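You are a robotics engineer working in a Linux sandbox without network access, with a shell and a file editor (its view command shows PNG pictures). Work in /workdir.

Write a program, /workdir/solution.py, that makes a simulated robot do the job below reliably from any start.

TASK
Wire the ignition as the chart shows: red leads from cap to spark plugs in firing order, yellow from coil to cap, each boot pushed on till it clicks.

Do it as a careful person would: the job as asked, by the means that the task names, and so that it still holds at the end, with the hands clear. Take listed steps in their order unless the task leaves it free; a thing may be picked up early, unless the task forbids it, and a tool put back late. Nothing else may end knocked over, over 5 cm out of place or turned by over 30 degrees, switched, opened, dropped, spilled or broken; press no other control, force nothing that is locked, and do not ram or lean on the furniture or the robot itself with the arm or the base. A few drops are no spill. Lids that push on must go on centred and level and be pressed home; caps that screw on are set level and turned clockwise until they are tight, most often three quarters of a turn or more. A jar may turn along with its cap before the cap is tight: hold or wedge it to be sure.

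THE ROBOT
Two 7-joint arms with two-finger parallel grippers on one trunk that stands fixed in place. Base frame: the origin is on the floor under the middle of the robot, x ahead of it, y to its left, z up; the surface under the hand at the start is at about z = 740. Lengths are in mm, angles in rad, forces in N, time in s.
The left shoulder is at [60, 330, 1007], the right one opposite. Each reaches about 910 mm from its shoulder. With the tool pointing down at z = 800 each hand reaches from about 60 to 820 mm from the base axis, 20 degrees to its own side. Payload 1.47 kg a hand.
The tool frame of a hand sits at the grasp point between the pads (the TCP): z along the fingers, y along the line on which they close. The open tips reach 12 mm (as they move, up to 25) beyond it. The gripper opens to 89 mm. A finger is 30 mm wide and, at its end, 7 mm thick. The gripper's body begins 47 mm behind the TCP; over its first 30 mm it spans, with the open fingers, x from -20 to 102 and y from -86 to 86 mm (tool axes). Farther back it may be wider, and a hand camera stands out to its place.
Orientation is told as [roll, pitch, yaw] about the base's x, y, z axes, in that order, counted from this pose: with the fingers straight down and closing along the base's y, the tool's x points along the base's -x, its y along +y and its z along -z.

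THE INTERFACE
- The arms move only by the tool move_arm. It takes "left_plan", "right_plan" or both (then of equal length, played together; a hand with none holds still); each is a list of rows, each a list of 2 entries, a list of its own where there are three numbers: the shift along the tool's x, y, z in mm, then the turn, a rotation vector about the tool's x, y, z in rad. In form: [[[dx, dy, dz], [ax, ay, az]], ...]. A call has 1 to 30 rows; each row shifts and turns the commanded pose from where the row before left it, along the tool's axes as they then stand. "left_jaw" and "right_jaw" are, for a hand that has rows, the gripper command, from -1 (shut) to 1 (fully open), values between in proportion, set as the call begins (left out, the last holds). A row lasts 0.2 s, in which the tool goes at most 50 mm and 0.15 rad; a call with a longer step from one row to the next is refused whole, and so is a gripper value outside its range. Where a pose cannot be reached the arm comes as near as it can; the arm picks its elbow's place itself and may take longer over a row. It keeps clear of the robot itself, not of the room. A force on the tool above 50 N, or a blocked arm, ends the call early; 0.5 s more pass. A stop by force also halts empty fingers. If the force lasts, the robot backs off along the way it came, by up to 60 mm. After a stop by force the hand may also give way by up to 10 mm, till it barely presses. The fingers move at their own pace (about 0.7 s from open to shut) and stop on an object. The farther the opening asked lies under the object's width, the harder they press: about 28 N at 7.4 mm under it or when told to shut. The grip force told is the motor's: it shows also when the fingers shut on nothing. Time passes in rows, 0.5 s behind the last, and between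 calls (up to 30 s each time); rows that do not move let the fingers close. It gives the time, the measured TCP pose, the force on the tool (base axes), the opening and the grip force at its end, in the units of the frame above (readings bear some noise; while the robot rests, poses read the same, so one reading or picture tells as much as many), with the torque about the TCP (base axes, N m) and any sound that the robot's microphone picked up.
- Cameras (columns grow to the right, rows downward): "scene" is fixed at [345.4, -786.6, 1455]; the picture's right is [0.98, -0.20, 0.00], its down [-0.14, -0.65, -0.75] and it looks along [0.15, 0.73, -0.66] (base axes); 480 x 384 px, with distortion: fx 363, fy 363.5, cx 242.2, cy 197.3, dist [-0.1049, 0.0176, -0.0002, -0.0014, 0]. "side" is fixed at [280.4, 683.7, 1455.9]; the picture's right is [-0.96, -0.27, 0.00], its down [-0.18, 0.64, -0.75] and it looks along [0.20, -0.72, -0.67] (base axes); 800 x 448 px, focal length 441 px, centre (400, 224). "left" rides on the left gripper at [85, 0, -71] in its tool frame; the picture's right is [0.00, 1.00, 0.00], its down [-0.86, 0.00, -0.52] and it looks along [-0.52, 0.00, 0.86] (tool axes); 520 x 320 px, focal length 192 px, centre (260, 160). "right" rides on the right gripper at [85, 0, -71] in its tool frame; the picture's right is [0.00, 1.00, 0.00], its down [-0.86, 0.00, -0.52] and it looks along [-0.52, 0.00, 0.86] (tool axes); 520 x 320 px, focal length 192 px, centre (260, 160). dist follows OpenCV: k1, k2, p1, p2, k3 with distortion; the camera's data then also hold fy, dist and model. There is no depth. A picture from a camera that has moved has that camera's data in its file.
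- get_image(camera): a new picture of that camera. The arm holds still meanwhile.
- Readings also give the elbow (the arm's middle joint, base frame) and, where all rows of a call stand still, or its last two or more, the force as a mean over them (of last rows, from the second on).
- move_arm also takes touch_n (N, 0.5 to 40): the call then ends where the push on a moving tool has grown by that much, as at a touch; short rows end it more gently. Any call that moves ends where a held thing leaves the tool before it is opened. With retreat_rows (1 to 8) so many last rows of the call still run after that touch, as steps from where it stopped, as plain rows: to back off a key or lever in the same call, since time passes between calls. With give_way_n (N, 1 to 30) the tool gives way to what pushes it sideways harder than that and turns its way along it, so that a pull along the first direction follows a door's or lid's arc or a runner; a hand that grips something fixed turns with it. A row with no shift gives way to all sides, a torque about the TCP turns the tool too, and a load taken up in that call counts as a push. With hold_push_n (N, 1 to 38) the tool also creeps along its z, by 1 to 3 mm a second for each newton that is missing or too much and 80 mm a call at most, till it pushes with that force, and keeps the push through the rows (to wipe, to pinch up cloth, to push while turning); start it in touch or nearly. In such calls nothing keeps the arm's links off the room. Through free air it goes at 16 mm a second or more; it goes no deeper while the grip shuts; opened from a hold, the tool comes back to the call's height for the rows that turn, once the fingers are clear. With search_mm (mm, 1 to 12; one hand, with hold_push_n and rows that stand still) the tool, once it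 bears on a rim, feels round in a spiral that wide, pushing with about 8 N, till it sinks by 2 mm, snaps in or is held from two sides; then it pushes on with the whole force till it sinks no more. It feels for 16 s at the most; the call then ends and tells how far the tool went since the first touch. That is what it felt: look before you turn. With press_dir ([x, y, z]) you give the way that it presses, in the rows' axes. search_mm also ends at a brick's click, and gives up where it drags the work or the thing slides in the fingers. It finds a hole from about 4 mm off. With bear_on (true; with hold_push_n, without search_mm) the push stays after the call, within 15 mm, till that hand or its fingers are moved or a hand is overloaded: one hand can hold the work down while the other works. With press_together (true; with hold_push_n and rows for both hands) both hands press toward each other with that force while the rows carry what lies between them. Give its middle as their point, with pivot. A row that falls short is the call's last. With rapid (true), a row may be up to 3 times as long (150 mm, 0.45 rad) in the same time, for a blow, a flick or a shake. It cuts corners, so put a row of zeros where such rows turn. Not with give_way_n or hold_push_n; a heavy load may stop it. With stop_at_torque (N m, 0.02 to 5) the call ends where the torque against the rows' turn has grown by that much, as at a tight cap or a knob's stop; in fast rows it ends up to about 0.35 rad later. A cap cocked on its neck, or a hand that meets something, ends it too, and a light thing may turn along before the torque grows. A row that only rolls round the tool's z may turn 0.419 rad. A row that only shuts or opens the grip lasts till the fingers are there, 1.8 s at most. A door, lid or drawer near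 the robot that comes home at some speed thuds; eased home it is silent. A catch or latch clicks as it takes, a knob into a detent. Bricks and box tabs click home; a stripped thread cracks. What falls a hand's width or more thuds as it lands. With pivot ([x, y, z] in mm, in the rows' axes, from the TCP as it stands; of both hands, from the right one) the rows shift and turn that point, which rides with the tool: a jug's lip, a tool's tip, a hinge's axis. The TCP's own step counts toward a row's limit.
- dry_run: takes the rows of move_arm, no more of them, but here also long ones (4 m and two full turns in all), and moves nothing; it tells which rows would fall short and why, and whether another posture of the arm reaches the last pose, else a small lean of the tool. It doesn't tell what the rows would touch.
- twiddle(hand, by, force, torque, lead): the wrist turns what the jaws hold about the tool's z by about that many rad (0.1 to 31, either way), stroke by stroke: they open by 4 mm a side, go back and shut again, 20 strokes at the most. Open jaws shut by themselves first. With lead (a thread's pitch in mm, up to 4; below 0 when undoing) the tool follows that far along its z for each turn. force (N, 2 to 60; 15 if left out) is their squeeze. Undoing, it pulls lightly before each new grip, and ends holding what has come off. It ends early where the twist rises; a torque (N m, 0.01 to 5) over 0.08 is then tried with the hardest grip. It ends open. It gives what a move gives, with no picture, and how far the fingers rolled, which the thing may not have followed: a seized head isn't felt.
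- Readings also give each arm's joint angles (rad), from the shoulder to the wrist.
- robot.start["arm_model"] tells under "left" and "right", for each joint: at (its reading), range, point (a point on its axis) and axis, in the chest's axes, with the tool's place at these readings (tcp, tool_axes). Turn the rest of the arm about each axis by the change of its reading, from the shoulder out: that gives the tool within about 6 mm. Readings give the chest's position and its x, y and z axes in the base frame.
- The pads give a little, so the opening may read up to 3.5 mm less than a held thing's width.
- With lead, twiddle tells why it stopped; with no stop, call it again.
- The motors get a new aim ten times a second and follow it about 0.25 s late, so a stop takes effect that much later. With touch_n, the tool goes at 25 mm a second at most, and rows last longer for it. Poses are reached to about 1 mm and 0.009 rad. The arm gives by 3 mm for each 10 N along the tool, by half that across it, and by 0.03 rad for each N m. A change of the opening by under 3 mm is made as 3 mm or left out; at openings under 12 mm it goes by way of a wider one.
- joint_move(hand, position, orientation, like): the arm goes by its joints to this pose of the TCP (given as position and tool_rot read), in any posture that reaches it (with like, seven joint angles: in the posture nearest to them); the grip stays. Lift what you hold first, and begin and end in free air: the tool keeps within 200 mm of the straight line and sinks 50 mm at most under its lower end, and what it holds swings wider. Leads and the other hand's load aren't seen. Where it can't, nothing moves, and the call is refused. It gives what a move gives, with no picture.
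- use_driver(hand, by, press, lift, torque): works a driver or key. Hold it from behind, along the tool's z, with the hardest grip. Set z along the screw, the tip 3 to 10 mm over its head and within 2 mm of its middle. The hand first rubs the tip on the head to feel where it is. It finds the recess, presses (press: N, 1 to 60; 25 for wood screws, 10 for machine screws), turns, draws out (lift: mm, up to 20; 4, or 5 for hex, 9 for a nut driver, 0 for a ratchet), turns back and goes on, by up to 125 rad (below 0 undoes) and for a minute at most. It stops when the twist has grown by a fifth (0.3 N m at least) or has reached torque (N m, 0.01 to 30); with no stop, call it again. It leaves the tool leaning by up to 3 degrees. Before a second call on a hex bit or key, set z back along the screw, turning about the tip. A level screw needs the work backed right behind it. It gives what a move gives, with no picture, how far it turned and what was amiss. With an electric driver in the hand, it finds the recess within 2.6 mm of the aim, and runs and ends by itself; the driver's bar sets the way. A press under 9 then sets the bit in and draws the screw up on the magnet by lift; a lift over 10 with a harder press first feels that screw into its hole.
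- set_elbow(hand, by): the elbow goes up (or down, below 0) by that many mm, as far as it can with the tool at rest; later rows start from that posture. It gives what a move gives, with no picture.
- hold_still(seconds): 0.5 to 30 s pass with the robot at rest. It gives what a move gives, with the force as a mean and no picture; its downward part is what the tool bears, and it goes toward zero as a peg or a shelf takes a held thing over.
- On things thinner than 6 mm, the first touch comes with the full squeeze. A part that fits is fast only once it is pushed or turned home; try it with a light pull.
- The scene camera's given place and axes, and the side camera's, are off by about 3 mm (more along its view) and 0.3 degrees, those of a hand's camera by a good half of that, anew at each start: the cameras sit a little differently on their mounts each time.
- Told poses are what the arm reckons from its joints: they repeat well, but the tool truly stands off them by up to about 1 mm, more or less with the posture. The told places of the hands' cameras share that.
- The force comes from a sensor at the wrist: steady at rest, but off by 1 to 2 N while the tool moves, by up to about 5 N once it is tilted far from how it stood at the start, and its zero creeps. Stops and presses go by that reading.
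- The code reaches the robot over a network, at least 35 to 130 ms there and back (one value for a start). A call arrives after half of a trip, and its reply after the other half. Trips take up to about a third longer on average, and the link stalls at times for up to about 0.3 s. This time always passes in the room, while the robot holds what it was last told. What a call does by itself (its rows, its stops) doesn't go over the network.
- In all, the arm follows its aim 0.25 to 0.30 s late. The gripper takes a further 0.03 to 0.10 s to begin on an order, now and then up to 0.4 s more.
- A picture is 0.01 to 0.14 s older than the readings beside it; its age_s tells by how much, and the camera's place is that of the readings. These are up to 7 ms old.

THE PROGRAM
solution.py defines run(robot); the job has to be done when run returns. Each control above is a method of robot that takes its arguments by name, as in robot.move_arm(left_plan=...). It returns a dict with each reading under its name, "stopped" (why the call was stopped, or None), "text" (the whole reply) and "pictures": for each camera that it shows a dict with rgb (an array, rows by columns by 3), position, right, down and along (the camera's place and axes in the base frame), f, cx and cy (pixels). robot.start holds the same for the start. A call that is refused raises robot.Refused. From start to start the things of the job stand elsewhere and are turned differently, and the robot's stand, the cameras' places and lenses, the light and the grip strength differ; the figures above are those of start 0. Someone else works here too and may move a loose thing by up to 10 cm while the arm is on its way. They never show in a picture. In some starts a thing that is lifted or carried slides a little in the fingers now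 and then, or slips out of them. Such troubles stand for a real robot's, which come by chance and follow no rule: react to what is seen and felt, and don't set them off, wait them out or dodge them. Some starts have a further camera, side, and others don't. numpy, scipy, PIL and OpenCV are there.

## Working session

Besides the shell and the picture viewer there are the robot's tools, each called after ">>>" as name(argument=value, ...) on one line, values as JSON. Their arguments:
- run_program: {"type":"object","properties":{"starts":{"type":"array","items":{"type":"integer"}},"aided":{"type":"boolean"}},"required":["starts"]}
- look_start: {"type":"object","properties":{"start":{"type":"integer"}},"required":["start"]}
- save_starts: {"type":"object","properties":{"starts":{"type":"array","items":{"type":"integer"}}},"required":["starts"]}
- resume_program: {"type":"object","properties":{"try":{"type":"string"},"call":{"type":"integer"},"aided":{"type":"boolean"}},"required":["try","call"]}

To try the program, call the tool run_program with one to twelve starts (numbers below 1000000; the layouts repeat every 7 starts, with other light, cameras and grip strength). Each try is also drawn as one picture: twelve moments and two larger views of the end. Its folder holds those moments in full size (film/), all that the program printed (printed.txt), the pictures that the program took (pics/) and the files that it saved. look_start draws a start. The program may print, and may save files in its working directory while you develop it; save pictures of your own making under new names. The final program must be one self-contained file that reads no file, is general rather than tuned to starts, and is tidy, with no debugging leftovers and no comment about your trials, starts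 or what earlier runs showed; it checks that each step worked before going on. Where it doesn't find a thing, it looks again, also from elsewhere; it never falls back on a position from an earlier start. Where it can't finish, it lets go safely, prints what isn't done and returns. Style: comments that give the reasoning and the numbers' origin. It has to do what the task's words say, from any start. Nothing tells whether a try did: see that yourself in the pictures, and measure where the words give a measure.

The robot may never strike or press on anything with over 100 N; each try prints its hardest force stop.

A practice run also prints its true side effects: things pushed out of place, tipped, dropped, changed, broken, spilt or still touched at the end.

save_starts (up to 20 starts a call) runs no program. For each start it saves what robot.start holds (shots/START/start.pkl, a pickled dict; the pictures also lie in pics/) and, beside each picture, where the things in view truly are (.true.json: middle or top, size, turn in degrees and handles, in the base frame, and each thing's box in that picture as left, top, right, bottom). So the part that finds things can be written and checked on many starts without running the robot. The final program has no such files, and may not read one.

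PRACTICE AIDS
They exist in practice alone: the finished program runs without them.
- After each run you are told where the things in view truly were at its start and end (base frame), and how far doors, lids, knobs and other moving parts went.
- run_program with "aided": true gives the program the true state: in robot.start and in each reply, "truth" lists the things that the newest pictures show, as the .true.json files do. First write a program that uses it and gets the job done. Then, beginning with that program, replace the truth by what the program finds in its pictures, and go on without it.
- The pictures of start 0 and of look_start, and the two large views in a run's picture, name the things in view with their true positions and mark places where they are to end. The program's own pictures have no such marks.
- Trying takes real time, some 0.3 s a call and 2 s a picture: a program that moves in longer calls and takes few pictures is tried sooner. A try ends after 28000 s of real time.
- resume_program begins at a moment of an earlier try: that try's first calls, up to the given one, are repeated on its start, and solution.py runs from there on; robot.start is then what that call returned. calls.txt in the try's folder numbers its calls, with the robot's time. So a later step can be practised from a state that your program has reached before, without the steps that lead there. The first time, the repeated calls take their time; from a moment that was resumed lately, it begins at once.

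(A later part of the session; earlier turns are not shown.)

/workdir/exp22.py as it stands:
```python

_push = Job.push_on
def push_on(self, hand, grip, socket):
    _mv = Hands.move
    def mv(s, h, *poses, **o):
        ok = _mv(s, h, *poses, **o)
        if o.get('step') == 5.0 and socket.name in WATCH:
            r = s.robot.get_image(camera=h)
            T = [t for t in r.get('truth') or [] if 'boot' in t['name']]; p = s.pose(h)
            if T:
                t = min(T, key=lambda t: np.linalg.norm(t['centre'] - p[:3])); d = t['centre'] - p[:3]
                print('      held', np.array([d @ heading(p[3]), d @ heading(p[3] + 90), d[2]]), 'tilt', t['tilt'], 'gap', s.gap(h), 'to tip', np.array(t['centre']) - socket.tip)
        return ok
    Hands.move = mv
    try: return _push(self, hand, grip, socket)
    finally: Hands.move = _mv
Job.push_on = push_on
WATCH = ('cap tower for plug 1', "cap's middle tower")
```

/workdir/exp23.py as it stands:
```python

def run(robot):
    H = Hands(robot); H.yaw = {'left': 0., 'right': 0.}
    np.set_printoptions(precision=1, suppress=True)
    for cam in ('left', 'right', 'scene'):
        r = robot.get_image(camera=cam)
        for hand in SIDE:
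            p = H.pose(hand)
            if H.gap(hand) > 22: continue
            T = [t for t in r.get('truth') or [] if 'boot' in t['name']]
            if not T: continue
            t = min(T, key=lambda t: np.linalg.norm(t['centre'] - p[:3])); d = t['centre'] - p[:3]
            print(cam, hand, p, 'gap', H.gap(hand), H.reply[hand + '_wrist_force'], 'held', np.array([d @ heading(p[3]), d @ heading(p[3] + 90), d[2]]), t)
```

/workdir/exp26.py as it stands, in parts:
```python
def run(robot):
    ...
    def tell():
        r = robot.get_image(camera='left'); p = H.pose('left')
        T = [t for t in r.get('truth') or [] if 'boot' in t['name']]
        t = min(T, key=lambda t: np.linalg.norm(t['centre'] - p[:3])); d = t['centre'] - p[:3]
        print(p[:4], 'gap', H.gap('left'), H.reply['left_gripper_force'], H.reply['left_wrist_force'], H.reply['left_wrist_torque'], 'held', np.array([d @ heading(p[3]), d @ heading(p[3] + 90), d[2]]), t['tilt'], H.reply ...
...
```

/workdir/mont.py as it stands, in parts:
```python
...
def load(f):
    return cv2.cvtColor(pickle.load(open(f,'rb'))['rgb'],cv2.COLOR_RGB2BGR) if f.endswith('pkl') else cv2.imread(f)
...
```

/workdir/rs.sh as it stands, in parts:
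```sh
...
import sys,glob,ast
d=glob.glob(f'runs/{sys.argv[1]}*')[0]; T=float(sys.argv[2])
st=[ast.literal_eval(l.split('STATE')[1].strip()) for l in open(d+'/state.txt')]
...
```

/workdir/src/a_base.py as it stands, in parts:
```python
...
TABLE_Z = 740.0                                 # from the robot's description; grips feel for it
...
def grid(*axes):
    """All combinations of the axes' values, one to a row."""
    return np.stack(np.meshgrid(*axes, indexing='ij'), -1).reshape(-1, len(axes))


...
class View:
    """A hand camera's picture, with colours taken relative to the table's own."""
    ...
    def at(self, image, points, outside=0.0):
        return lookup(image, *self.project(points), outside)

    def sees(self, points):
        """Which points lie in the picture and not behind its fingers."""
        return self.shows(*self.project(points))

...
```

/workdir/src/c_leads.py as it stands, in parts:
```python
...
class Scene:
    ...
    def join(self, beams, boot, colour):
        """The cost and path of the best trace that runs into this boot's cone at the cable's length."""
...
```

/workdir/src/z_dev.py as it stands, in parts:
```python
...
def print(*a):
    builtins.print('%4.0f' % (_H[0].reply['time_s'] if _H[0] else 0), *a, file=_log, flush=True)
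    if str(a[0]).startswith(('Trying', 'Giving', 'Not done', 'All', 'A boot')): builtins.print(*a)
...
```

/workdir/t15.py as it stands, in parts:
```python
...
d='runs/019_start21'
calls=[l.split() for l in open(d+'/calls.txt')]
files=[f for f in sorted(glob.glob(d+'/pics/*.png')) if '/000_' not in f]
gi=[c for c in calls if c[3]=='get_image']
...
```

>>> run_program(starts=[57,58,59,60,61,62,63,64,65,66,67,68])

```text
start 57: the program ran to its end; ended at 808 s after 454 calls; force stops 0; side effects: none; picture: runs/048_start57/film.png
truly, at the start (base frame, mm): red plug lead middle [321.0, 43.0, 745.0]; short boot middle [320.0, 303.0, 750.0], turned 180.0 degrees; long boot middle [322.0, -226.0, 749.0], turned 0.0 degrees; red plug lead middle [388.0, -134.0, 745.0]; short boot middle [379.0, 126.0, 750.0], turned -178.0 degrees; long boot middle [397.0, -403.0, 749.0], turned 2.0 degrees; red plug lead middle [547.0, 92.0, 745.0]; short boot middle [527.0, 352.0, 750.0], turned -178.0 degrees; long boot middle [560.0, -176.0, 749.0], turned -3.0 degrees; red plug lead middle [542.0, 34.0, 747.0]; short boot middle [629.0, 278.0, 750.0], turned 157.0 degrees; long boot middle [486.0, -229.0, 749.0], turned -8.0 degrees; yellow coil lead middle [522.0, 15.0, 748.0]; short boot middle [502.0, 199.0, 750.0], turned -174.0 degrees; short boot middle [539.0, -169.0, 750.0], turned -1.0 degrees
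truly, at the end (base frame, mm): red plug lead middle [433.0, -15.0, 796.0]; short boot middle [570.0, 41.0, 859.0], turned 80.0 degrees; long boot middle [558.0, -90.0, 802.0], turned -94.0 degrees; red plug lead middle [437.0, -93.0, 786.0]; short boot middle [570.0, -11.0, 838.0], turned 91.0 degrees; long boot middle [558.0, -202.0, 802.0], turned 92.0 degrees; red plug lead middle [442.0, -124.0, 767.0]; short boot middle [570.0, 10.0, 788.0], turned 83.0 degrees; long boot middle [558.0, -258.0, 802.0], turned -94.0 degrees; red plug lead middle [437.0, -34.0, 773.0]; short boot middle [570.0, 60.0, 809.0], turned 80.0 degrees; long boot middle [560.0, -146.0, 802.0], turned -93.0 degrees; yellow coil lead middle [465.0, 88.0, 808.0]; short boot middle [564.0, 155.0, 802.0], turned -95.0 degrees; short boot middle [558.0, 25.0, 823.0], turned -101.0 degrees; black pulley middle [455.0, 845.0, 753.0], turned -90.0 degrees
Trying again: the boot did not go on the cap tower for plug 3

start 58: the program ran to its end; ended at 670 s after 372 calls; force stops 0; side effects: none; picture: runs/048_start58/film.png
truly, at the start (base frame, mm): red plug lead middle [330.0, 72.0, 745.0]; short boot middle [339.0, 332.0, 750.0], turned 178.0 degrees; long boot middle [320.0, -197.0, 749.0], turned -2.0 degrees; red plug lead middle [364.0, -95.0, 745.0]; short boot middle [364.0, 165.0, 750.0], turned 180.0 degrees; long boot middle [364.0, -364.0, 749.0], turned 0.0 degrees; red plug lead middle [413.0, 31.0, 745.0]; short boot middle [387.0, 289.0, 750.0], turned -174.0 degrees; long boot middle [441.0, -237.0, 749.0], turned 6.0 degrees; red plug lead middle [537.0, -104.0, 747.0]; short boot middle [451.0, 139.0, 750.0], turned -141.0 degrees; long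 boot middle [557.0, -368.0, 749.0], turned -5.0 degrees; yellow coil lead middle [531.0, 82.0, 745.0]; short boot middle [575.0, 262.0, 750.0], turned 168.0 degrees; short boot middle [473.0, -93.0, 750.0], turned -21.0 degrees
truly, at the end (base frame, mm): red plug lead middle [433.0, -17.0, 795.0]; short boot middle [570.0, 40.0, 859.0], turned -27.0 degrees; long boot middle [558.0, -90.0, 802.0], turned -92.0 degrees; red plug lead middle [436.0, -95.0, 785.0]; short boot middle [570.0, -11.0, 837.0], turned 76.0 degrees; long boot middle [558.0, -202.0, 802.0], turned -95.0 degrees; red plug lead middle [435.0, -41.0, 773.0]; short boot middle [570.0, 60.0, 809.0], turned 72.0 degrees; long boot middle [558.0, -146.0, 801.0], turned -98.0 degrees; red plug lead middle [443.0, -117.0, 769.0]; short boot middle [570.0, 11.0, 789.0], turned 90.0 degrees; long boot middle [559.0, -258.0, 802.0], turned 93.0 degrees; yellow coil lead middle [465.0, 88.0, 806.0]; short boot middle [564.0, 155.0, 802.0], turned -80.0 degrees; short boot middle [558.0, 25.0, 823.0], turned -104.0 degrees; black pulley middle [455.0, 845.0, 753.0], turned -90.0 degrees

start 59: the program ran to its end; ended at 2286 s after 1360 calls; force stops 0; side effects: none; picture: runs/048_start59/film.png
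truly, at the start (base frame, mm): red plug lead middle [319.0, 9.0, 745.0]; short boot middle [317.0, 269.0, 750.0], turned -180.0 degrees; long boot middle [321.0, -260.0, 749.0], turned 0.0 degrees; red plug lead middle [375.0, -92.0, 745.0]; short boot middle [384.0, 168.0, 750.0], turned 178.0 degrees; long boot middle [367.0, -360.0, 749.0], turned -2.0 degrees; red plug lead middle [562.0, -98.0, 745.0]; short boot middle [571.0, 162.0, 750.0], turned 178.0 degrees; long boot middle [552.0, -367.0, 749.0], turned -4.0 degrees; red plug lead middle [461.0, -13.0, 745.0]; short boot middle [463.0, 247.0, 750.0], turned 180.0 degrees; long boot middle [461.0, -282.0, 749.0], turned 0.0 degrees; yellow coil lead middle [529.0, -76.0, 745.0]; short boot middle [516.0, 109.0, 750.0], turned 7.0 degrees; short boot middle [537.0, -261.0, 750.0], turned 4.0 degrees
truly, at the end (base frame, mm): red plug lead middle [436.0, -17.0, 796.0]; short boot middle [569.0, 40.0, 860.0], turned 88.0 degrees; long boot middle [560.0, -90.0, 802.0], turned 93.0 degrees; red plug lead middle [437.0, -94.0, 784.0]; short boot middle [570.0, -11.0, 838.0], turned 58.0 degrees; long boot middle [560.0, -202.0, 802.0], turned -93.0 degrees; red plug lead middle [443.0, -121.0, 767.0]; short boot middle [570.0, 11.0, 788.0], turned 84.0 degrees; long boot middle [560.0, -258.0, 802.0], turned 92.0 degrees; red plug lead middle [437.0, -33.0, 773.0]; short boot middle [570.0, 60.0, 809.0], turned -30.0 degrees; long boot middle [559.0, -146.0, 802.0], turned -92.0 degrees; yellow coil lead middle [465.0, 90.0, 808.0]; short boot middle [564.0, 155.0, 802.0], turned -94.0 degrees; short boot middle [557.0, 25.0, 823.0], turned -94.0 degrees; black pulley middle [455.0, 845.0, 753.0],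 turned -90.0 degrees
Trying again: the boot did not go on the cap's middle tower
A boot has come off the cap tower for plug 1
Trying again: stopped in row 15 (right hand): the force on the tool changed by as much as was asked; the commanded pose now lies on the row's line, as far along as the tool got
Trying again: a finger landed on something
Trying again: a finger landed on something
Trying again: a finger landed on something
Trying again: a finger landed on something
Trying again: a finger landed on something
Trying again: a finger landed on something
Trying again: a finger landed on something
Trying again: a finger landed on something
Trying again: a finger landed on something
Trying again: a finger landed on something
Trying again: a finger landed on something
Trying again: the lead for the cap's middle tower is not to be seen
Trying again: the boot did not go on the cap's middle tower
A boot has come off the cap tower for plug 1
Trying again: stopped in row 15 (right hand): the force on the tool changed by as much as was asked; the commanded pose now lies on the row's line, as far along as the tool got
Trying again: a finger landed on something
Trying again: a finger landed on something
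Trying again: the lead for the cap's middle tower is not to be seen
Trying again: the boot did not go on the cap's middle tower

start 60: the program ran to its end; ended at 1133 s after 532 calls; force stops 0; side effects: none; picture: runs/048_start60/film.png
truly, at the start (base frame, mm): red plug lead middle [341.0, 123.0, 745.0]; short boot middle [344.0, 383.0, 750.0], turned 179.0 degrees; long boot middle [337.0, -146.0, 749.0], turned -1.0 degrees; red plug lead middle [415.0, -154.0, 745.0]; short boot middle [405.0, 106.0, 750.0], turned -178.0 degrees; long boot middle [427.0, -422.0, 749.0], turned 2.0 degrees; red plug lead middle [462.0, 20.0, 747.0]; short boot middle [406.0, 273.0, 749.0], turned 7.0 degrees; long boot middle [556.0, -231.0, 750.0], turned -140.0 degrees; red plug lead middle [532.0, 44.0, 748.0]; short boot middle [575.0, 300.0, 750.0], turned 177.0 degrees; long boot middle [456.0, -213.0, 749.0], turned -20.0 degrees; yellow coil lead middle [536.0, 60.0, 745.0]; short boot middle [466.0, 231.0, 750.0], turned -154.0 degrees; short boot middle [580.0, -119.0, 750.0], turned 9.0 degrees
truly, at the end (base frame, mm): red plug lead middle [434.0, -17.0, 796.0]; short boot middle [570.0, 40.0, 859.0], turned 87.0 degrees; long boot middle [558.0, -90.0, 802.0], turned -94.0 degrees; red plug lead middle [436.0, -96.0, 786.0]; short boot middle [569.0, -11.0, 838.0], turned 89.0 degrees; long boot middle [559.0, -202.0, 802.0], turned -96.0 degrees; red plug lead middle [436.0, -43.0, 773.0]; short boot middle [570.0, 60.0, 809.0], turned 72.0 degrees; long boot middle [559.0, -146.0, 802.0], turned -92.0 degrees; red plug lead middle [443.0, -119.0, 767.0]; short boot middle [570.0, 10.0, 788.0], turned 86.0 degrees;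 long boot middle [560.0, -258.0, 802.0], turned 94.0 degrees; yellow coil lead middle [465.0, 88.0, 805.0]; short boot middle [564.0, 154.0, 802.0], turned -79.0 degrees; short boot middle [556.0, 25.0, 823.0], turned -104.0 degrees; black pulley middle [455.0, 845.0, 753.0], turned -90.0 degrees

start 61: the program ran to its end; ended at 673 s after 375 calls; force stops 0; side effects: none; picture: runs/048_start61/film.png
truly, at the start (base frame, mm): red plug lead middle [323.0, -75.0, 745.0]; short boot middle [320.0, 185.0, 750.0], turned -180.0 degrees; long boot middle [327.0, -344.0, 749.0], turned 1.0 degrees; red plug lead middle [367.0, -98.0, 745.0]; short boot middle [372.0, 162.0, 750.0], turned 179.0 degrees; long boot middle [363.0, -367.0, 749.0], turned -1.0 degrees; red plug lead middle [428.0, -84.0, 745.0]; short boot middle [416.0, 175.0, 750.0], turned -175.0 degrees; long boot middle [434.0, -353.0, 749.0], turned 1.0 degrees; red plug lead middle [541.0, -117.0, 745.0]; short boot middle [449.0, 125.0, 749.0], turned -153.0 degrees; long boot middle [595.0, -379.0, 749.0], turned 6.0 degrees; yellow coil lead middle [551.0, 119.0, 745.0]; short boot middle [498.0, 296.0, 750.0], turned -161.0 degrees; short boot middle [595.0, -60.0, 750.0], turned 13.0 degrees
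truly, at the end (base frame, mm): red plug lead middle [433.0, -17.0, 795.0]; short boot middle [570.0, 40.0, 858.0], turned -20.0 degrees; long boot middle [559.0, -90.0, 802.0], turned -91.0 degrees; red plug lead middle [436.0, -96.0, 785.0]; short boot middle [569.0, -11.0, 837.0], turned -67.0 degrees; long boot middle [559.0, -202.0, 802.0], turned -90.0 degrees; red plug lead middle [435.0, -44.0, 773.0]; short boot middle [570.0, 60.0, 809.0], turned -58.0 degrees; long boot middle [559.0, -146.0, 802.0], turned -90.0 degrees; red plug lead middle [442.0, -111.0, 769.0]; short boot middle [569.0, 10.0, 789.0], turned -91.0 degrees; long boot middle [558.0, -258.0, 802.0], turned -89.0 degrees; yellow coil lead middle [465.0, 87.0, 804.0]; short boot middle [564.0, 154.0, 801.0], turned -53.0 degrees; short boot middle [556.0, 25.0, 823.0], turned -100.0 degrees; black pulley middle [455.0, 845.0, 753.0], turned -90.0 degrees

start 62: the program ran to its end; ended at 754 s after 411 calls; force stops 0; side effects: none; picture: runs/048_start62/film.png
truly, at the start (base frame, mm): red plug lead middle [347.0, 41.0, 745.0]; short boot middle [373.0, 300.0, 750.0], turned 174.0 degrees; long boot middle [321.0, -227.0, 749.0], turned -6.0 degrees; red plug lead middle [397.0, -94.0, 745.0]; short boot middle [395.0, 166.0, 750.0], turned -179.0 degrees; long boot middle [401.0, -363.0, 749.0], turned 1.0 degrees; red plug lead middle [422.0, 29.0, 745.0]; short boot middle [423.0, 289.0, 750.0], turned 180.0 degrees; long boot middle [422.0, -240.0, 749.0], turned 0.0 degrees; red plug lead middle [537.0, -144.0, 745.0]; short boot middle [552.0, 116.0, 750.0], turned 177.0 degrees; long boot middle [523.0, -412.0, 749.0], turned -3.0 degrees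; yellow coil lead middle [598.0, 142.0, 745.0]; short boot middle [569.0, 325.0, 750.0], turned 9.0 degrees; short boot middle [626.0, -41.0, 750.0], turned -171.0 degrees
truly, at the end (base frame, mm): red plug lead middle [433.0, -18.0, 799.0]; short boot middle [570.0, 40.0, 859.0], turned -91.0 degrees; long boot middle [560.0, -90.0, 802.0], turned -91.0 degrees; red plug lead middle [437.0, -94.0, 786.0]; short boot middle [570.0, -11.0, 838.0], turned 88.0 degrees; long boot middle [560.0, -202.0, 802.0], turned -92.0 degrees; red plug lead middle [435.0, -43.0, 773.0]; short boot middle [570.0, 60.0, 809.0], turned -60.0 degrees; long boot middle [558.0, -146.0, 802.0], turned -93.0 degrees; red plug lead middle [443.0, -118.0, 767.0]; short boot middle [570.0, 11.0, 788.0], turned 85.0 degrees; long boot middle [559.0, -258.0, 802.0], turned 108.0 degrees; yellow coil lead middle [465.0, 91.0, 816.0]; short boot middle [564.0, 155.0, 801.0], turned -96.0 degrees; short boot middle [557.0, 25.0, 823.0], turned 75.0 degrees; black pulley middle [455.0, 845.0, 753.0], turned -90.0 degrees
Trying again: stopped in row 17 (left hand): the force on the tool changed by as much as was asked; the commanded pose now lies on the row's line, as far along as the tool got

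start 63: the program ran to its end; ended at 711 s after 390 calls; force stops 0; side effects: none; picture: runs/048_start63/film.png
truly, at the start (base frame, mm): red plug lead middle [321.0, 55.0, 745.0]; short boot middle [326.0, 315.0, 750.0], turned 179.0 degrees; long boot middle [315.0, -214.0, 749.0], turned -1.0 degrees; red plug lead middle [376.0, -128.0, 745.0]; short boot middle [380.0, 132.0, 750.0], turned 179.0 degrees; long boot middle [372.0, -397.0, 749.0], turned -1.0 degrees; red plug lead middle [530.0, 45.0, 745.0]; short boot middle [528.0, 305.0, 750.0], turned 179.0 degrees; long boot middle [529.0, -225.0, 749.0], turned 0.0 degrees; red plug lead middle [489.0, -101.0, 745.0]; short boot middle [549.0, 151.0, 750.0], turned -29.0 degrees; long boot middle [432.0, -364.0, 749.0], turned 168.0 degrees; yellow coil lead middle [579.0, 119.0, 745.0]; short boot middle [613.0, 301.0, 750.0], turned -9.0 degrees; short boot middle [546.0, -63.0, 750.0], turned 167.0 degrees
truly, at the end (base frame, mm): red plug lead middle [435.0, -16.0, 795.0]; short boot middle [570.0, 41.0, 859.0], turned -39.0 degrees; long boot middle [560.0, -90.0, 802.0], turned -95.0 degrees; red plug lead middle [437.0, -91.0, 785.0]; short boot middle [570.0, -10.0, 838.0], turned 87.0 degrees; long boot middle [558.0, -202.0, 802.0], turned -95.0 degrees; red plug lead middle [443.0, -121.0, 767.0]; short boot middle [570.0, 11.0, 788.0], turned 85.0 degrees; long boot middle [559.0, -258.0, 802.0], turned 94.0 degrees; red plug lead middle [436.0, -33.0, 773.0]; short boot middle [570.0, 60.0, 809.0], turned 53.0 degrees; long boot middle [558.0, -146.0, 802.0], turned -95.0 degrees; yellow coil lead middle [465.0, 89.0, 806.0]; short boot middle [564.0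, 155.0, 802.0], turned -96.0 degrees; short boot middle [558.0, 26.0, 823.0], turned -104.0 degrees; friction plate middle [406.0, -879.0, 757.0], turned -67.0 degrees
Trying again: stopped in row 3 (right hand): the held thing left the tool; the commanded pose is now the measured one

start 64: the program ran to its end; ended at 691 s after 370 calls; force stops 0; side effects: none; picture: runs/048_start64/film.png
truly, at the start (base frame, mm): red plug lead middle [321.0, 43.0, 745.0]; short boot middle [320.0, 303.0, 750.0], turned 180.0 degrees; long boot middle [322.0, -226.0, 749.0], turned 0.0 degrees; red plug lead middle [388.0, -134.0, 745.0]; short boot middle [379.0, 126.0, 750.0], turned -178.0 degrees; long boot middle [397.0, -403.0, 749.0], turned 2.0 degrees; red plug lead middle [547.0, 92.0, 745.0]; short boot middle [527.0, 352.0, 750.0], turned -178.0 degrees; long boot middle [560.0, -176.0, 749.0], turned -3.0 degrees; red plug lead middle [542.0, 34.0, 747.0]; short boot middle [629.0, 278.0, 750.0], turned 157.0 degrees; long boot middle [486.0, -229.0, 749.0], turned -8.0 degrees; yellow coil lead middle [522.0, 15.0, 748.0]; short boot middle [502.0, 199.0, 750.0], turned -174.0 degrees; short boot middle [539.0, -169.0, 750.0], turned -1.0 degrees
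truly, at the end (base frame, mm): red plug lead middle [433.0, -17.0, 795.0]; short boot middle [570.0, 41.0, 859.0], turned -63.0 degrees; long boot middle [559.0, -90.0, 801.0], turned -92.0 degrees; red plug lead middle [437.0, -95.0, 784.0]; short boot middle [570.0, -11.0, 837.0], turned 26.0 degrees; long boot middle [560.0, -202.0, 802.0], turned -92.0 degrees; red plug lead middle [442.0, -124.0, 768.0]; short boot middle [570.0, 10.0, 788.0], turned 87.0 degrees; long boot middle [558.0, -258.0, 802.0], turned 93.0 degrees; red plug lead middle [436.0, -33.0, 774.0]; short boot middle [570.0, 60.0, 809.0], turned 80.0 degrees; long boot middle [559.0, -146.0, 802.0], turned -91.0 degrees; yellow coil lead middle [466.0, 88.0, 807.0]; short boot middle [564.0, 155.0, 802.0], turned -80.0 degrees; short boot middle [558.0, 25.0, 824.0], turned -92.0 degrees; black pulley middle [455.0, 845.0, 753.0], turned -90.0 degrees

start 65: the program ran to its end; ended at 676 s after 372 calls; force stops 0; side effects: none; picture: runs/048_start65/film.png
truly, at the start (base frame, mm): red plug lead middle [330.0, 72.0, 745.0]; short boot middle [339.0, 332.0, 750.0], turned 178.0 degrees; long boot middle [321.0, -197.0, 749.0], turned -2.0 degrees; red plug lead middle [364.0, -95.0, 745.0]; short boot middle [364.0, 165.0, 750.0], turned 180.0 degrees; long boot middle [364.0, -364.0, 749.0], turned 0.0 degrees; red plug lead middle [413.0, 31.0, 745.0]; short boot middle [386.0, 289.0, 750.0], turned -174.0 degrees; long boot middle [441.0, -237.0, 749.0], turned 6.0 degrees; red plug lead middle [537.0, -104.0, 747.0]; short boot middle [451.0, 139.0, 750.0], turned -141.0 degrees; long boot middle [557.0, -368.0, 749.0], turned -5.0 degrees; yellow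 coil lead middle [531.0, 82.0, 745.0]; short boot middle [575.0, 262.0, 750.0], turned 168.0 degrees; short boot middle [473.0, -93.0, 750.0], turned -21.0 degrees
truly, at the end (base frame, mm): red plug lead middle [433.0, -15.0, 796.0]; short boot middle [570.0, 41.0, 859.0], turned -95.0 degrees; long boot middle [559.0, -90.0, 802.0], turned -92.0 degrees; red plug lead middle [437.0, -92.0, 786.0]; short boot middle [570.0, -10.0, 838.0], turned -82.0 degrees; long boot middle [559.0, -202.0, 802.0], turned -92.0 degrees; red plug lead middle [436.0, -42.0, 773.0]; short boot middle [570.0, 60.0, 809.0], turned -48.0 degrees; long boot middle [560.0, -146.0, 802.0], turned -92.0 degrees; red plug lead middle [443.0, -116.0, 768.0]; short boot middle [570.0, 11.0, 788.0], turned 88.0 degrees; long boot middle [559.0, -257.0, 801.0], turned 93.0 degrees; yellow coil lead middle [465.0, 90.0, 807.0]; short boot middle [564.0, 155.0, 802.0], turned -91.0 degrees; short boot middle [558.0, 26.0, 823.0], turned -108.0 degrees; black pulley middle [455.0, 845.0, 753.0], turned -90.0 degrees

start 66: the program ran to its end; ended at 1239 s after 619 calls; force stops 0; side effects: none; picture: runs/048_start66/film.png
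truly, at the start (base frame, mm): red plug lead middle [319.0, 9.0, 745.0]; short boot middle [317.0, 269.0, 750.0], turned -180.0 degrees; long boot middle [321.0, -260.0, 749.0], turned 1.0 degrees; red plug lead middle [375.0, -91.0, 745.0]; short boot middle [384.0, 169.0, 750.0], turned 178.0 degrees; long boot middle [367.0, -360.0, 749.0], turned -2.0 degrees; red plug lead middle [562.0, -98.0, 745.0]; short boot middle [571.0, 162.0, 750.0], turned 178.0 degrees; long boot middle [552.0, -367.0, 749.0], turned -4.0 degrees; red plug lead middle [461.0, -13.0, 745.0]; short boot middle [463.0, 247.0, 750.0], turned 180.0 degrees; long boot middle [461.0, -282.0, 749.0], turned 0.0 degrees; yellow coil lead middle [529.0, -76.0, 745.0]; short boot middle [516.0, 109.0, 750.0], turned 7.0 degrees; short boot middle [537.0, -261.0, 750.0], turned 5.0 degrees
truly, at the end (base frame, mm): red plug lead middle [434.0, -16.0, 795.0]; short boot middle [570.0, 41.0, 859.0], turned 85.0 degrees; long boot middle [559.0, -90.0, 802.0], turned -95.0 degrees; red plug lead middle [437.0, -94.0, 783.0]; short boot middle [570.0, -11.0, 837.0], turned -55.0 degrees; long boot middle [559.0, -202.0, 801.0], turned -92.0 degrees; red plug lead middle [442.0, -123.0, 769.0]; short boot middle [569.0, 10.0, 789.0], turned 92.0 degrees; long boot middle [559.0, -258.0, 802.0], turned 91.0 degrees; red plug lead middle [436.0, -33.0, 773.0]; short boot middle [570.0, 60.0, 809.0], turned 71.0 degrees; long boot middle [559.0, -146.0, 802.0], turned -97.0 degrees; yellow coil lead middle [466.0, 89.0, 807.0]; short boot middle [564.0, 155.0, 802.0], turned -85.0 degrees; short boot middle [558.0, 25.0, 823.0], turned -100.0 degrees; black pulley middle [455.0, 845.0, 753.0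], turned -90.0 degrees

start 67: the program ran to its end; ended at 742 s after 400 calls; force stops 0; side effects: none; picture: runs/048_start67/film.png
truly, at the start (base frame, mm): red plug lead middle [341.0, 123.0, 745.0]; short boot middle [344.0, 383.0, 750.0], turned 179.0 degrees; long boot middle [337.0, -146.0, 749.0], turned -1.0 degrees; red plug lead middle [415.0, -154.0, 745.0]; short boot middle [405.0, 106.0, 750.0], turned -178.0 degrees; long boot middle [427.0, -422.0, 749.0], turned 2.0 degrees; red plug lead middle [462.0, 20.0, 747.0]; short boot middle [406.0, 273.0, 749.0], turned 7.0 degrees; long boot middle [556.0, -231.0, 750.0], turned -140.0 degrees; red plug lead middle [532.0, 44.0, 748.0]; short boot middle [575.0, 300.0, 750.0], turned 177.0 degrees; long boot middle [456.0, -213.0, 749.0], turned -20.0 degrees; yellow coil lead middle [536.0, 60.0, 745.0]; short boot middle [466.0, 231.0, 750.0], turned -154.0 degrees; short boot middle [580.0, -119.0, 750.0], turned 9.0 degrees
truly, at the end (base frame, mm): red plug lead middle [433.0, -18.0, 796.0]; short boot middle [570.0, 40.0, 859.0], turned -72.0 degrees; long boot middle [559.0, -90.0, 802.0], turned -91.0 degrees; red plug lead middle [436.0, -95.0, 786.0]; short boot middle [569.0, -11.0, 838.0], turned -41.0 degrees; long boot middle [559.0, -202.0, 802.0], turned -91.0 degrees; red plug lead middle [435.0, -38.0, 780.0]; short boot middle [570.0, 60.0, 809.0], turned -91.0 degrees; long boot middle [558.0, -146.0, 802.0], turned 88.0 degrees; red plug lead middle [443.0, -120.0, 767.0]; short boot middle [570.0, 10.0, 788.0], turned 85.0 degrees; long boot middle [559.0, -258.0, 802.0], turned 93.0 degrees; yellow coil lead middle [466.0, 85.0, 805.0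]; short boot middle [563.0, 154.0, 801.0], turned -64.0 degrees; short boot middle [558.0, 24.0, 824.0], turned -89.0 degrees; black pulley middle [455.0, 845.0, 753.0], turned -90.0 degrees

start 68: the program ran to its end; ended at 659 s after 373 calls; force stops 0; side effects: none; picture: runs/048_start68/film.png
truly, at the start (base frame, mm): red plug lead middle [323.0, -75.0, 745.0]; short boot middle [320.0, 185.0, 750.0], turned -179.0 degrees; long boot middle [327.0, -344.0, 749.0], turned 1.0 degrees; red plug lead middle [367.0, -97.0, 745.0]; short boot middle [372.0, 163.0, 750.0], turned 179.0 degrees; long boot middle [363.0, -366.0, 749.0], turned -1.0 degrees; red plug lead middle [428.0, -84.0, 745.0]; short boot middle [416.0, 175.0, 750.0], turned -175.0 degrees; long boot middle [434.0, -353.0, 749.0], turned 1.0 degrees; red plug lead middle [541.0, -117.0, 745.0]; short boot middle [449.0, 125.0, 749.0], turned -153.0 degrees; long boot middle [595.0, -379.0, 749.0], turned 6.0 degrees; yellow coil lead middle [551.0, 120.0, 745.0]; short boot middle [498.0, 296.0, 750.0], turned -161.0 degrees; short boot middle [595.0, -60.0, 750.0], turned 14.0 degrees
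truly, at the end (base frame, mm): red plug lead middle [433.0, -15.0, 799.0]; short boot middle [570.0, 41.0, 859.0], turned 45.0 degrees; long boot middle [559.0, -90.0, 802.0], turned -91.0 degrees; red plug lead middle [436.0, -94.0, 786.0]; short boot middle [570.0, -11.0, 838.0], turned -79.0 degrees; long boot middle [560.0, -202.0, 802.0], turned -92.0 degrees; red plug lead middle [436.0, -41.0, 773.0]; short boot middle [570.0, 60.0, 809.0], turned 70.0 degrees; long boot middle [559.0, -146.0, 802.0], turned -92.0 degrees; red plug lead middle [442.0, -112.0, 768.0]; short boot middle [570.0, 11.0, 788.0], turned -88.0 degrees; long boot middle [559.0, -258.0, 802.0], turned -90.0 degrees; yellow coil lead middle [466.0, 89.0, 812.0]; short boot middle [564.0, 155.0, 802.0], turned -91.0 degrees; short boot middle [558.0, 25.0, 825.0], turned -85.0 degrees; black pulley middle [455.0, 845.0, 753.0], turned -90.0 degrees
```

```bash
cd /workdir && cat src/[a-z]_*.py exp22.py > solution.py && python3 -m py_compile solution.py && echo ok
```

```text
ok
```

>>> run_program(starts=[59,66,60], aided=true)

```text
start 59: the program ran to its end; ended at 691 s after 385 calls; force stops 0; side effects: none; picture: runs/049_start59/film.png
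truly, at the start (base frame, mm): red plug lead middle [319.0, 9.0, 745.0]; short boot middle [317.0, 269.0, 750.0], turned -180.0 degrees; long boot middle [321.0, -260.0, 749.0], turned 0.0 degrees; red plug lead middle [375.0, -92.0, 745.0]; short boot middle [384.0, 168.0, 750.0], turned 178.0 degrees; long boot middle [367.0, -360.0, 749.0], turned -2.0 degrees; red plug lead middle [562.0, -98.0, 745.0]; short boot middle [571.0, 162.0, 750.0], turned 178.0 degrees; long boot middle [552.0, -367.0, 749.0], turned -4.0 degrees; red plug lead middle [461.0, -13.0, 745.0]; short boot middle [463.0, 247.0, 750.0], turned 180.0 degrees; long boot middle [461.0, -282.0, 749.0], turned 0.0 degrees; yellow coil lead middle [529.0, -76.0, 745.0]; short boot middle [516.0, 109.0, 750.0], turned 7.0 degrees; short boot middle [537.0, -261.0, 750.0], turned 4.0 degrees
truly, at the end (base frame, mm): red plug lead middle [434.0, -14.0, 795.0]; short boot middle [570.0, 41.0, 859.0], turned 87.0 degrees; long boot middle [559.0, -90.0, 802.0], turned -96.0 degrees; red plug lead middle [437.0, -91.0, 784.0]; short boot middle [570.0, -11.0, 837.0], turned 68.0 degrees; long boot middle [558.0, -202.0, 802.0], turned -95.0 degrees; red plug lead middle [442.0, -121.0, 767.0]; short boot middle [569.0, 11.0, 788.0], turned 81.0 degrees; long boot middle [559.0, -258.0, 802.0], turned -159.0 degrees; red plug lead middle [436.0, -31.0, 773.0]; short boot middle [569.0, 60.0, 809.0], turned 74.0 degrees; long boot middle [559.0, -146.0, 802.0], turned -96.0 degrees; yellow coil lead middle [465.0, 95.0, 810.0]; short boot middle [564.0, 155.0, 801.0], turned -107.0 degrees; short boot middle [558.0, 26.0, 823.0], turned 65.0 degrees; black pulley middle [455.0, 845.0, 753.0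], turned -90.0 degrees

start 66: the program ran to its end; ended at 688 s after 383 calls; force stops 0; side effects: none; picture: runs/049_start66/film.png
truly, at the start (base frame, mm): red plug lead middle [319.0, 9.0, 745.0]; short boot middle [317.0, 269.0, 750.0], turned -180.0 degrees; long boot middle [321.0, -260.0, 749.0], turned 1.0 degrees; red plug lead middle [375.0, -91.0, 745.0]; short boot middle [384.0, 169.0, 750.0], turned 178.0 degrees; long boot middle [367.0, -360.0, 749.0], turned -2.0 degrees; red plug lead middle [562.0, -98.0, 745.0]; short boot middle [571.0, 162.0, 750.0], turned 178.0 degrees; long boot middle [552.0, -367.0, 749.0], turned -4.0 degrees; red plug lead middle [461.0, -13.0, 745.0]; short boot middle [463.0, 247.0, 750.0], turned 180.0 degrees; long boot middle [461.0, -282.0, 749.0], turned 0.0 degrees; yellow coil lead middle [529.0, -76.0, 745.0]; short boot middle [516.0, 109.0, 750.0], turned 7.0 degrees; short boot middle [537.0, -261.0, 750.0], turned 5.0 degrees
truly, at the end (base frame, mm): red plug lead middle [432.0, -14.0, 797.0]; short boot middle [570.0, 41.0, 859.0], turned 58.0 degrees; long boot middle [558.0, -90.0, 801.0], turned -94.0 degrees; red plug lead middle [436.0, -93.0, 784.0]; short boot middle [570.0, -11.0, 837.0], turned 27.0 degrees; long boot middle [559.0, -202.0, 802.0], turned -93.0 degrees; red plug lead middle [443.0, -121.0, 767.0]; short boot middle [570.0, 11.0, 788.0], turned 86.0 degrees; long boot middle [559.0, -258.0, 802.0], turned 93.0 degrees; red plug lead middle [436.0, -33.0, 773.0]; short boot middle [570.0, 60.0, 809.0], turned 71.0 degrees; long boot middle [559.0, -146.0, 802.0], turned -91.0 degrees; yellow coil lead middle [466.0, 93.0, 816.0]; short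 boot middle [564.0, 155.0, 802.0], turned 84.0 degrees; short boot middle [558.0, 25.0, 824.0], turned 90.0 degrees; black pulley middle [455.0, 845.0, 753.0], turned -90.0 degrees

start 60: the program ran to its end; ended at 707 s after 380 calls; force stops 0; side effects: none; picture: runs/049_start60/film.png
truly, at the start (base frame, mm): red plug lead middle [341.0, 123.0, 745.0]; short boot middle [344.0, 383.0, 750.0], turned 179.0 degrees; long boot middle [337.0, -146.0, 749.0], turned -1.0 degrees; red plug lead middle [415.0, -154.0, 745.0]; short boot middle [405.0, 106.0, 750.0], turned -178.0 degrees; long boot middle [427.0, -422.0, 749.0], turned 2.0 degrees; red plug lead middle [462.0, 20.0, 747.0]; short boot middle [406.0, 273.0, 749.0], turned 7.0 degrees; long boot middle [556.0, -231.0, 750.0], turned -140.0 degrees; red plug lead middle [532.0, 44.0, 748.0]; short boot middle [575.0, 300.0, 750.0], turned 177.0 degrees; long boot middle [456.0, -213.0, 749.0], turned -20.0 degrees; yellow coil lead middle [536.0, 60.0, 745.0]; short boot middle [466.0, 231.0, 750.0], turned -154.0 degrees; short boot middle [580.0, -119.0, 750.0], turned 9.0 degrees
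truly, at the end (base frame, mm): red plug lead middle [433.0, -17.0, 797.0]; short boot middle [570.0, 41.0, 859.0], turned 83.0 degrees; long boot middle [558.0, -90.0, 802.0], turned -93.0 degrees; red plug lead middle [436.0, -96.0, 786.0]; short boot middle [569.0, -11.0, 838.0], turned 90.0 degrees; long boot middle [559.0, -202.0, 802.0], turned -90.0 degrees; red plug lead middle [435.0, -44.0, 773.0]; short boot middle [570.0, 60.0, 809.0], turned -62.0 degrees; long boot middle [559.0, -146.0, 802.0], turned -91.0 degrees; red plug lead middle [443.0, -118.0, 767.0]; short boot middle [570.0, 10.0, 788.0], turned 88.0 degrees; long boot middle [558.0, -258.0, 802.0], turned 92.0 degrees; yellow coil lead middle [465.0, 87.0, 807.0]; short boot middle [564.0, 155.0, 802.0], turned -74.0 degrees; short boot middle [557.0, 25.0, 823.0], turned -100.0 degrees; black pulley middle [455.0, 845.0, 753.0], turned -90.0 degrees
```

```bash
cd /workdir && cat > off.py <<'P'
"""off.py RUN [indices]: top-down mosaics of the surveys of a try, from its saved pictures"""
import sys,glob,json,cv2,numpy as np
exec(open('src/a_base.py').read())
d=glob.glob(f'runs/{sys.argv[1]}*')[0]
fs=sorted(glob.glob(d+'/pics/*.png'),key=lambda f:int(f.split('/')[-1].split('_')[0]))
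calls=[l.split() for l in open(d+'/calls.txt')]
gi=[(int(c[0]),float(c[1])) for c in calls if c[3]=='get_image']
fs=[f for f in fs if int(f.split('/')[-1].split('_')[0])>0]
assert len(fs)==len(gi),(len(fs),len(gi))
def view(f):
    j=json.load(open(f[:-4]+'.json')); j['rgb']=cv2.imread(f)[...,::-1]; return View(j)
S=[i for i in range(len(fs)-1) if 'left' in fs[i] and 'right' in fs[i+1] and gi[i+1][0]==gi[i][0]+1][1:]
print(' '.join(f'{k}:{gi[i][0]}@{gi[i][1]:.0f}' for k,i in enumerate(S)))
if len(sys.argv)>2:
    out=[]; sc=float(sys.argv[3]) if len(sys.argv)>3 else 2.2
    for k in eval(sys.argv[2]):
        i=S[k]; vs=[view(fs[i]),view(fs[i+1])]
        xs,ys=np.arange(680,270,-sc),np.arange(560,-520,-sc)
        P=grid(xs,ys,[TABLE_Z+6]).reshape(len(xs),len(ys),3)
        w=[(v.sees(P)/np.linalg.norm(P-v.position,axis=-1)**30)[...,None] for v in vs]
        im=sum(v.at(v.rgb,P)*b for v,b in zip(vs,w))/(sum(w)+1e-200); im=np.clip(im[...,::-1]*160,0,255).astype('u1').copy()
        cv2.putText(im,f'{k} {gi[i][1]:.0f}s',(5,20),0,.6,(0,0,255),2); out.append(im)
    n=3
    while len(out)%n: out.append(0*out[0])
    cv2.imwrite('v/a.png',np.vstack([np.hstack(out[i:i+n]) for i in range(0,len(out),n)]))
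P
python3 off.py 048_start59; python3 off.py 048_start60; python3 off.py 048_start66
```

```text
0:18@29 1:40@93 2:52@117 3:63@136 4:75@158 5:87@183 6:99@204 7:118@259 8:140@292 9:165@328 10:188@362 11:212@398 12:236@432 13:261@469 14:285@502 15:309@536 16:329@590 17:443@735 18:471@800 19:487@839 20:499@861 21:518@918 22:530@938 23:541@956 24:552@975 25:565@998 26:577@1015 27:588@1032 28:600@1052 29:611@1070 30:622@1088 31:633@1106 32:644@1123 33:654@1140 34:666@1162 35:677@1179 36:688@1197 37:699@1213 38:710@1229 39:732@1260 40:783@1327 41:786@1329 42:810@1387 43:923@1525 44:951@1588 45:967@1626 46:980@1648 47:999@1704 48:1011@1724 49:1022@1742 50:1034@1764 51:1046@1784 52:1057@1804 53:1077@1861 54:1088@1878 55:1099@1894 56:1122@1924 57:1146@1960 58:1149@1963 59:1172@2020 60:1289@2163 61:1313@2220 62:1358@2282
0:18@30 1:38@88 2:50@112 3:61@131 4:73@153 5:93@214 6:105@241 7:124@298 8:144@355 9:164@412 10:184@472 11:196@500 12:215@557 13:227@586 14:246@642 15:265@700 16:276@719 17:288@742 18:310@775 19:333@810 20:356@844 21:379@879 22:402@913 23:425@948 24:448@981 25:469@1014 26:489@1069 27:530@1128
0:18@29 1:28@52 2:37@72 3:48@98 4:57@119 5:67@141 6:77@163 7:88@188 8:98@210 9:111@237 10:123@260 11:135@283 12:147@310 13:159@331 14:178@386 15:189@406 16:199@428 17:208@448 18:219@472 19:238@529 20:248@549 21:259@570 22:269@592 23:279@613 24:290@638 25:300@661 26:310@684 27:319@705 28:329@728 29:339@753 30:349@775 31:371@808 32:393@841 33:403@863 34:425@929 35:446@960 36:468@994 37:490@1026 38:512@1059 39:535@1092 40:556@1123 41:576@1177 42:617@1235
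```

```bash
cd /workdir && python3 off.py 048_start59 '[16,17,18,19,20,21,30,38,39,41,42,43]' >/dev/null; awk '$1>=330 && $1<=443' runs/048_start59/calls.txt | awk '{printf "%s:%s%s ", $1,$2,($4=="move_arm"?"":"["$4"]")}'
```

```text
330:590.2[get_image] 331:592.7[joint_move] 332:593.9[joint_move] 333:598.0 334:598.8 335:598.9[get_image] 336:600.7 337:602.5 338:603.6 339:604.4 340:604.5[get_image] 341:606.4 342:608.0 343:609.0 344:611.1 345:615.0 346:616.8 347:617.8 348:620.0 349:620.8 350:621.6 351:622.5 352:623.3 353:624.4 354:625.4 355:626.9 356:628.7 357:632.2 358:634.8 359:636.6 360:637.5 361:639.4 362:640.3 363:641.1 364:642.0 365:642.8 366:643.7 367:644.5 368:645.3 369:646.6 370:648.0 371:648.8 372:650.8 373:651.6 374:652.5 375:653.3 376:654.2 377:655.0 378:655.9 379:656.7 380:657.5 381:658.4 382:659.2 383:660.5 384:662.1 385:663.0 386:664.9 387:665.7 388:666.6 389:667.4 390:668.4 391:669.2 392:670.1 393:670.9 394:672.1 395:673.4 396:674.2 397:676.2 398:677.0 399:677.9 400:678.9 401:679.8 402:680.6 403:681.4 404:682.4 405:683.2 406:684.1 407:685.0 408:685.8 409:686.7 410:688.1 411:689.8 412:690.6 413:693.1 414:694.0 415:694.8 416:695.6 417:696.5 418:697.3 419:698.1 420:699.6 421:701.2 422:702.0 423:704.4 424:706.0 425:706.9 426:709.4 427:710.3 428:711.1 429:711.9 430:712.8 431:713.6 432:714.5 433:715.3 434:716.5 435:718.0 436:719.8 437:721.4 438:726.4 439:727.6 440:729.5 441:731.7 442:734.9 443:735.0[get_image] 
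```

View /workdir/v/a.png

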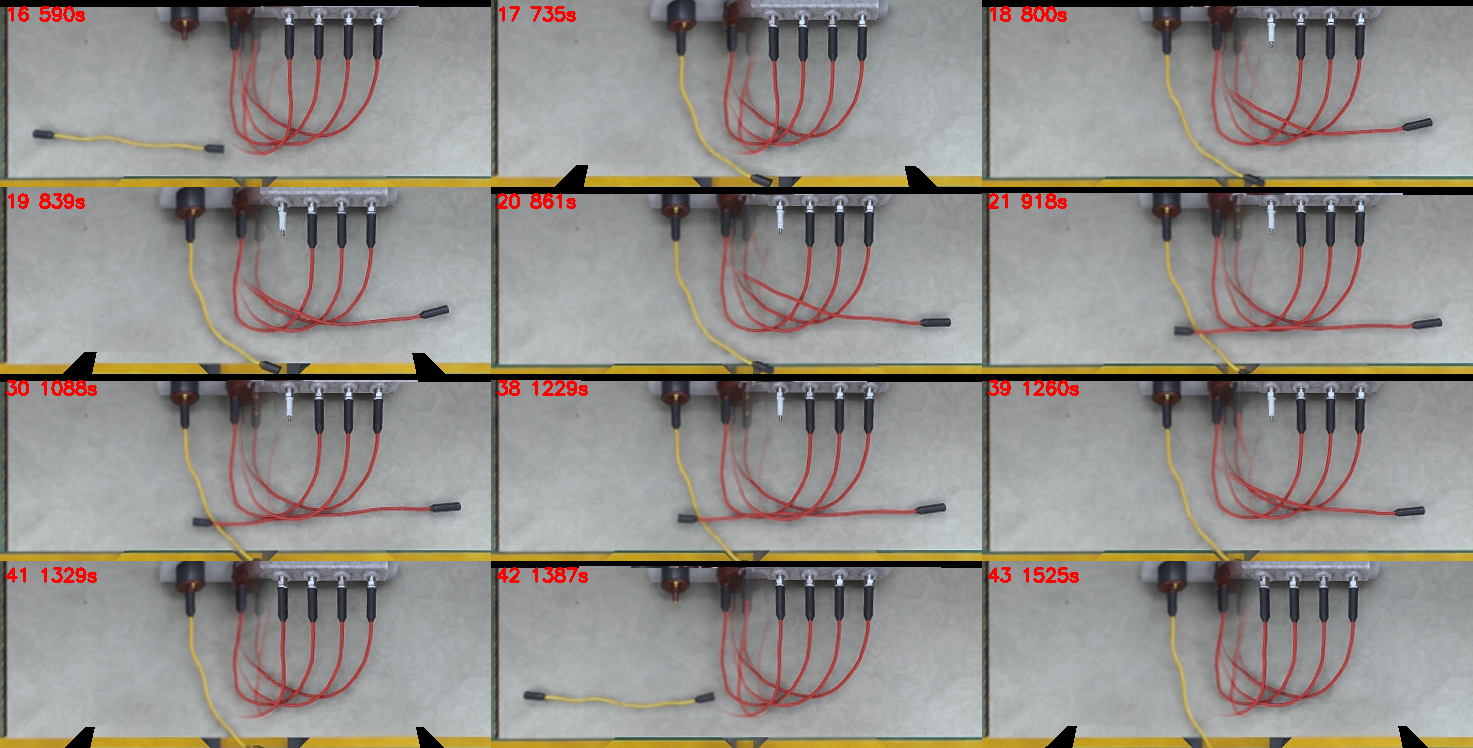

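```bash
cd /workdir && grep -H panel runs/049*/log.txt runs/038*/log.txt | cut -c1-220; grep -A4 "middle tower" runs/049_start59/log.txt | cut -c1-200 | tail -8; cat src/[a-y]_*.py exp23.py > solution.py; python3 -m py_compile solution.py
```

```text
runs/049_start59/log.txt:  24 panel [559.8  26.7 740. ] 0.23 21.7 (np.float64(292.0), np.float64(-640.0), np.float64(536.0)) {'left': np.float64(-0.1685744016649078), 'right': np.float64(0.16857440166495574)}
runs/049_start60/log.txt:  25 panel [559.9  23.4 740. ] 1.11 22.1 (np.float64(288.0), np.float64(-640.0), np.float64(538.0)) {'left': np.float64(-0.44953173777312744), 'right': np.float64(0.9552549427679706)}
runs/049_start66/log.txt:  25 panel [559.8  25.3 740. ] 0.45 22.0 (np.float64(290.0), np.float64(-640.0), np.float64(542.0)) {'left': np.float64(0.2809573361082436), 'right': np.float64(2.395586330762461e-14)}
runs/038_start50/log.txt:  25 panel [561.   23.6 740. ] 0.93 22.1 (np.float64(290.0), np.float64(-646.0), np.float64(540.0)) {'left': np.float64(-0.5619146722164153), 'right': np.float64(-1.6857440166492939)}
runs/038_start52/log.txt:  27 panel [560.3  26.3 740. ] 0.19 21.9 (np.float64(292.0), np.float64(-638.0), np.float64(538.0)) {'left': np.float64(0.786680541103039), 'right': np.float64(0.5619146722164632)}
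 631 plug [('left', 'coil', [387.0, 460.0, 750.0], 84), ('right', "cap's middle tower", [362.0, 93.0, 750.0], -92)]
 653    sunk, to go [20.4  1.4  2.6] [0.2, 0.2, 0.1]
 657    sunk, to go [14.2  1.7  0.1] [1.8, -2.3, -0.8]
 662       stop None snap
 676    sunk, to go [12.5  1.1  1.1] [2.0, -0.3, -2.3]
```

>>> resume_program(try="048_start59", call=367, aided=true)

```text
start 59: the program ran to its end; ended at 645 s after 3 calls; force stops 0; side effects: ig lead coil b is still touched; ig lead0 is still touched; picture: runs/050_start59/film.png
truly, at the start (base frame, mm): red plug lead middle [319.0, 9.0, 745.0]; short boot middle [317.0, 269.0, 750.0], turned -180.0 degrees; long boot middle [321.0, -260.0, 749.0], turned 0.0 degrees; red plug lead middle [375.0, -92.0, 745.0]; short boot middle [384.0, 168.0, 750.0], turned 178.0 degrees; long boot middle [367.0, -360.0, 749.0], turned -2.0 degrees; red plug lead middle [562.0, -98.0, 745.0]; short boot middle [571.0, 162.0, 750.0], turned 178.0 degrees; long boot middle [552.0, -367.0, 749.0], turned -4.0 degrees; red plug lead middle [461.0, -13.0, 745.0]; short boot middle [463.0, 247.0, 750.0], turned 180.0 degrees; long boot middle [461.0, -282.0, 749.0], turned 0.0 degrees; yellow coil lead middle [529.0, -76.0, 745.0]; short boot middle [516.0, 109.0, 750.0], turned 7.0 degrees; short boot middle [537.0, -261.0, 750.0], turned 4.0 degrees
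truly, at the end (base frame, mm): red plug lead middle [435.0, -14.0, 794.0]; short boot middle [570.0, 40.0, 859.0], turned 83.0 degrees; long boot middle [560.0, -90.0, 801.0], turned -99.0 degrees; red plug lead middle [437.0, -90.0, 784.0]; short boot middle [570.0, -10.0, 837.0], turned 66.0 degrees; long boot middle [560.0, -202.0, 801.0], turned -96.0 degrees; red plug lead middle [443.0, -120.0, 766.0]; short boot middle [570.0, 11.0, 788.0], turned 84.0 degrees; long boot middle [560.0, -258.0, 802.0], turned 92.0 degrees; red plug lead middle [436.0, -32.0, 774.0]; short boot middle [570.0, 60.0, 809.0], turned -33.0 degrees; long boot middle [559.0, -146.0, 802.0], turned -92.0 degrees; yellow coil lead middle [464.0, 91.0, 803.0]; short boot middle [564.0, 155.0, 802.0], turned -100.0 degrees; short boot middle [554.0, 26.0, 821.0], turned -115.0 degrees; black pulley middle [455.0, 845.0, 753.0], turned -90.0 degrees
left right [537.8  18.5 839.5   0.   14.6  22.9] gap 19.1 [-17.0, -14.4, -1.2] held [ 16.2   7.5 -18.5] {'name': 'short boot', 'centre': [554.0, 26.0, 821.0], 'size': [19.0, 19.0, 44.0], 'yaw': -115.0, 'tilt': 98, 'foot_top_z': [806.0, 837.0]}
right right [537.8  18.5 839.5   0.   14.6  22.9] gap 19.1 [-17.0, -14.4, -1.2] held [ 16.2   7.5 -18.5] {'name': 'short boot', 'centre': [554.0, 26.0, 821.0], 'size': [19.0, 19.0, 44.0], 'yaw': -115.0, 'tilt': 98, 'foot_top_z': [806.0, 837.0]}
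scene right [537.8  18.5 839.5   0.   14.6  22.9] gap 19.1 [-17.0, -14.4, -1.2] held [ 16.2   7.5 -18.5] {'name': 'short boot', 'centre': [554.0, 26.0, 821.0], 'size': [19.0, 19.0, 44.0], 'yaw': -115.0, 'tilt': 98, 'foot_top_z': [806.0, 837.0]}
```

```bash
cd /workdir && python3 - <<'P'
import cv2,glob,numpy as np
d=sorted(glob.glob('runs/050*'))[-1]
a=cv2.imread(sorted(glob.glob(d+'/pics/*right.png'))[-1])
fs=sorted(glob.glob('runs/048_start59/pics/*.png'),key=lambda f:int(f.split('/')[-1].split('_')[0]))
fs=[f for f in fs if int(f.split('/')[-1].split('_')[0])>0]
calls=[l.split() for l in open('runs/048_start59/calls.txt')]
gi=[int(c[0]) for c in calls if c[3]=='get_image']
l=cv2.imread(fs[gi.index(443)]); r=cv2.imread(fs[gi.index(444)])
z=lambda im,x,y,k: cv2.resize(im[y:y+int(480/k),x:x+int(480/k)],(480,480),interpolation=cv2.INTER_CUBIC)
cv2.imwrite('v/a.png',np.hstack([z(a,170,60,2.6),z(l,270,0,3),z(r,40,0,3)]))
P
```

```text
(no output)
```

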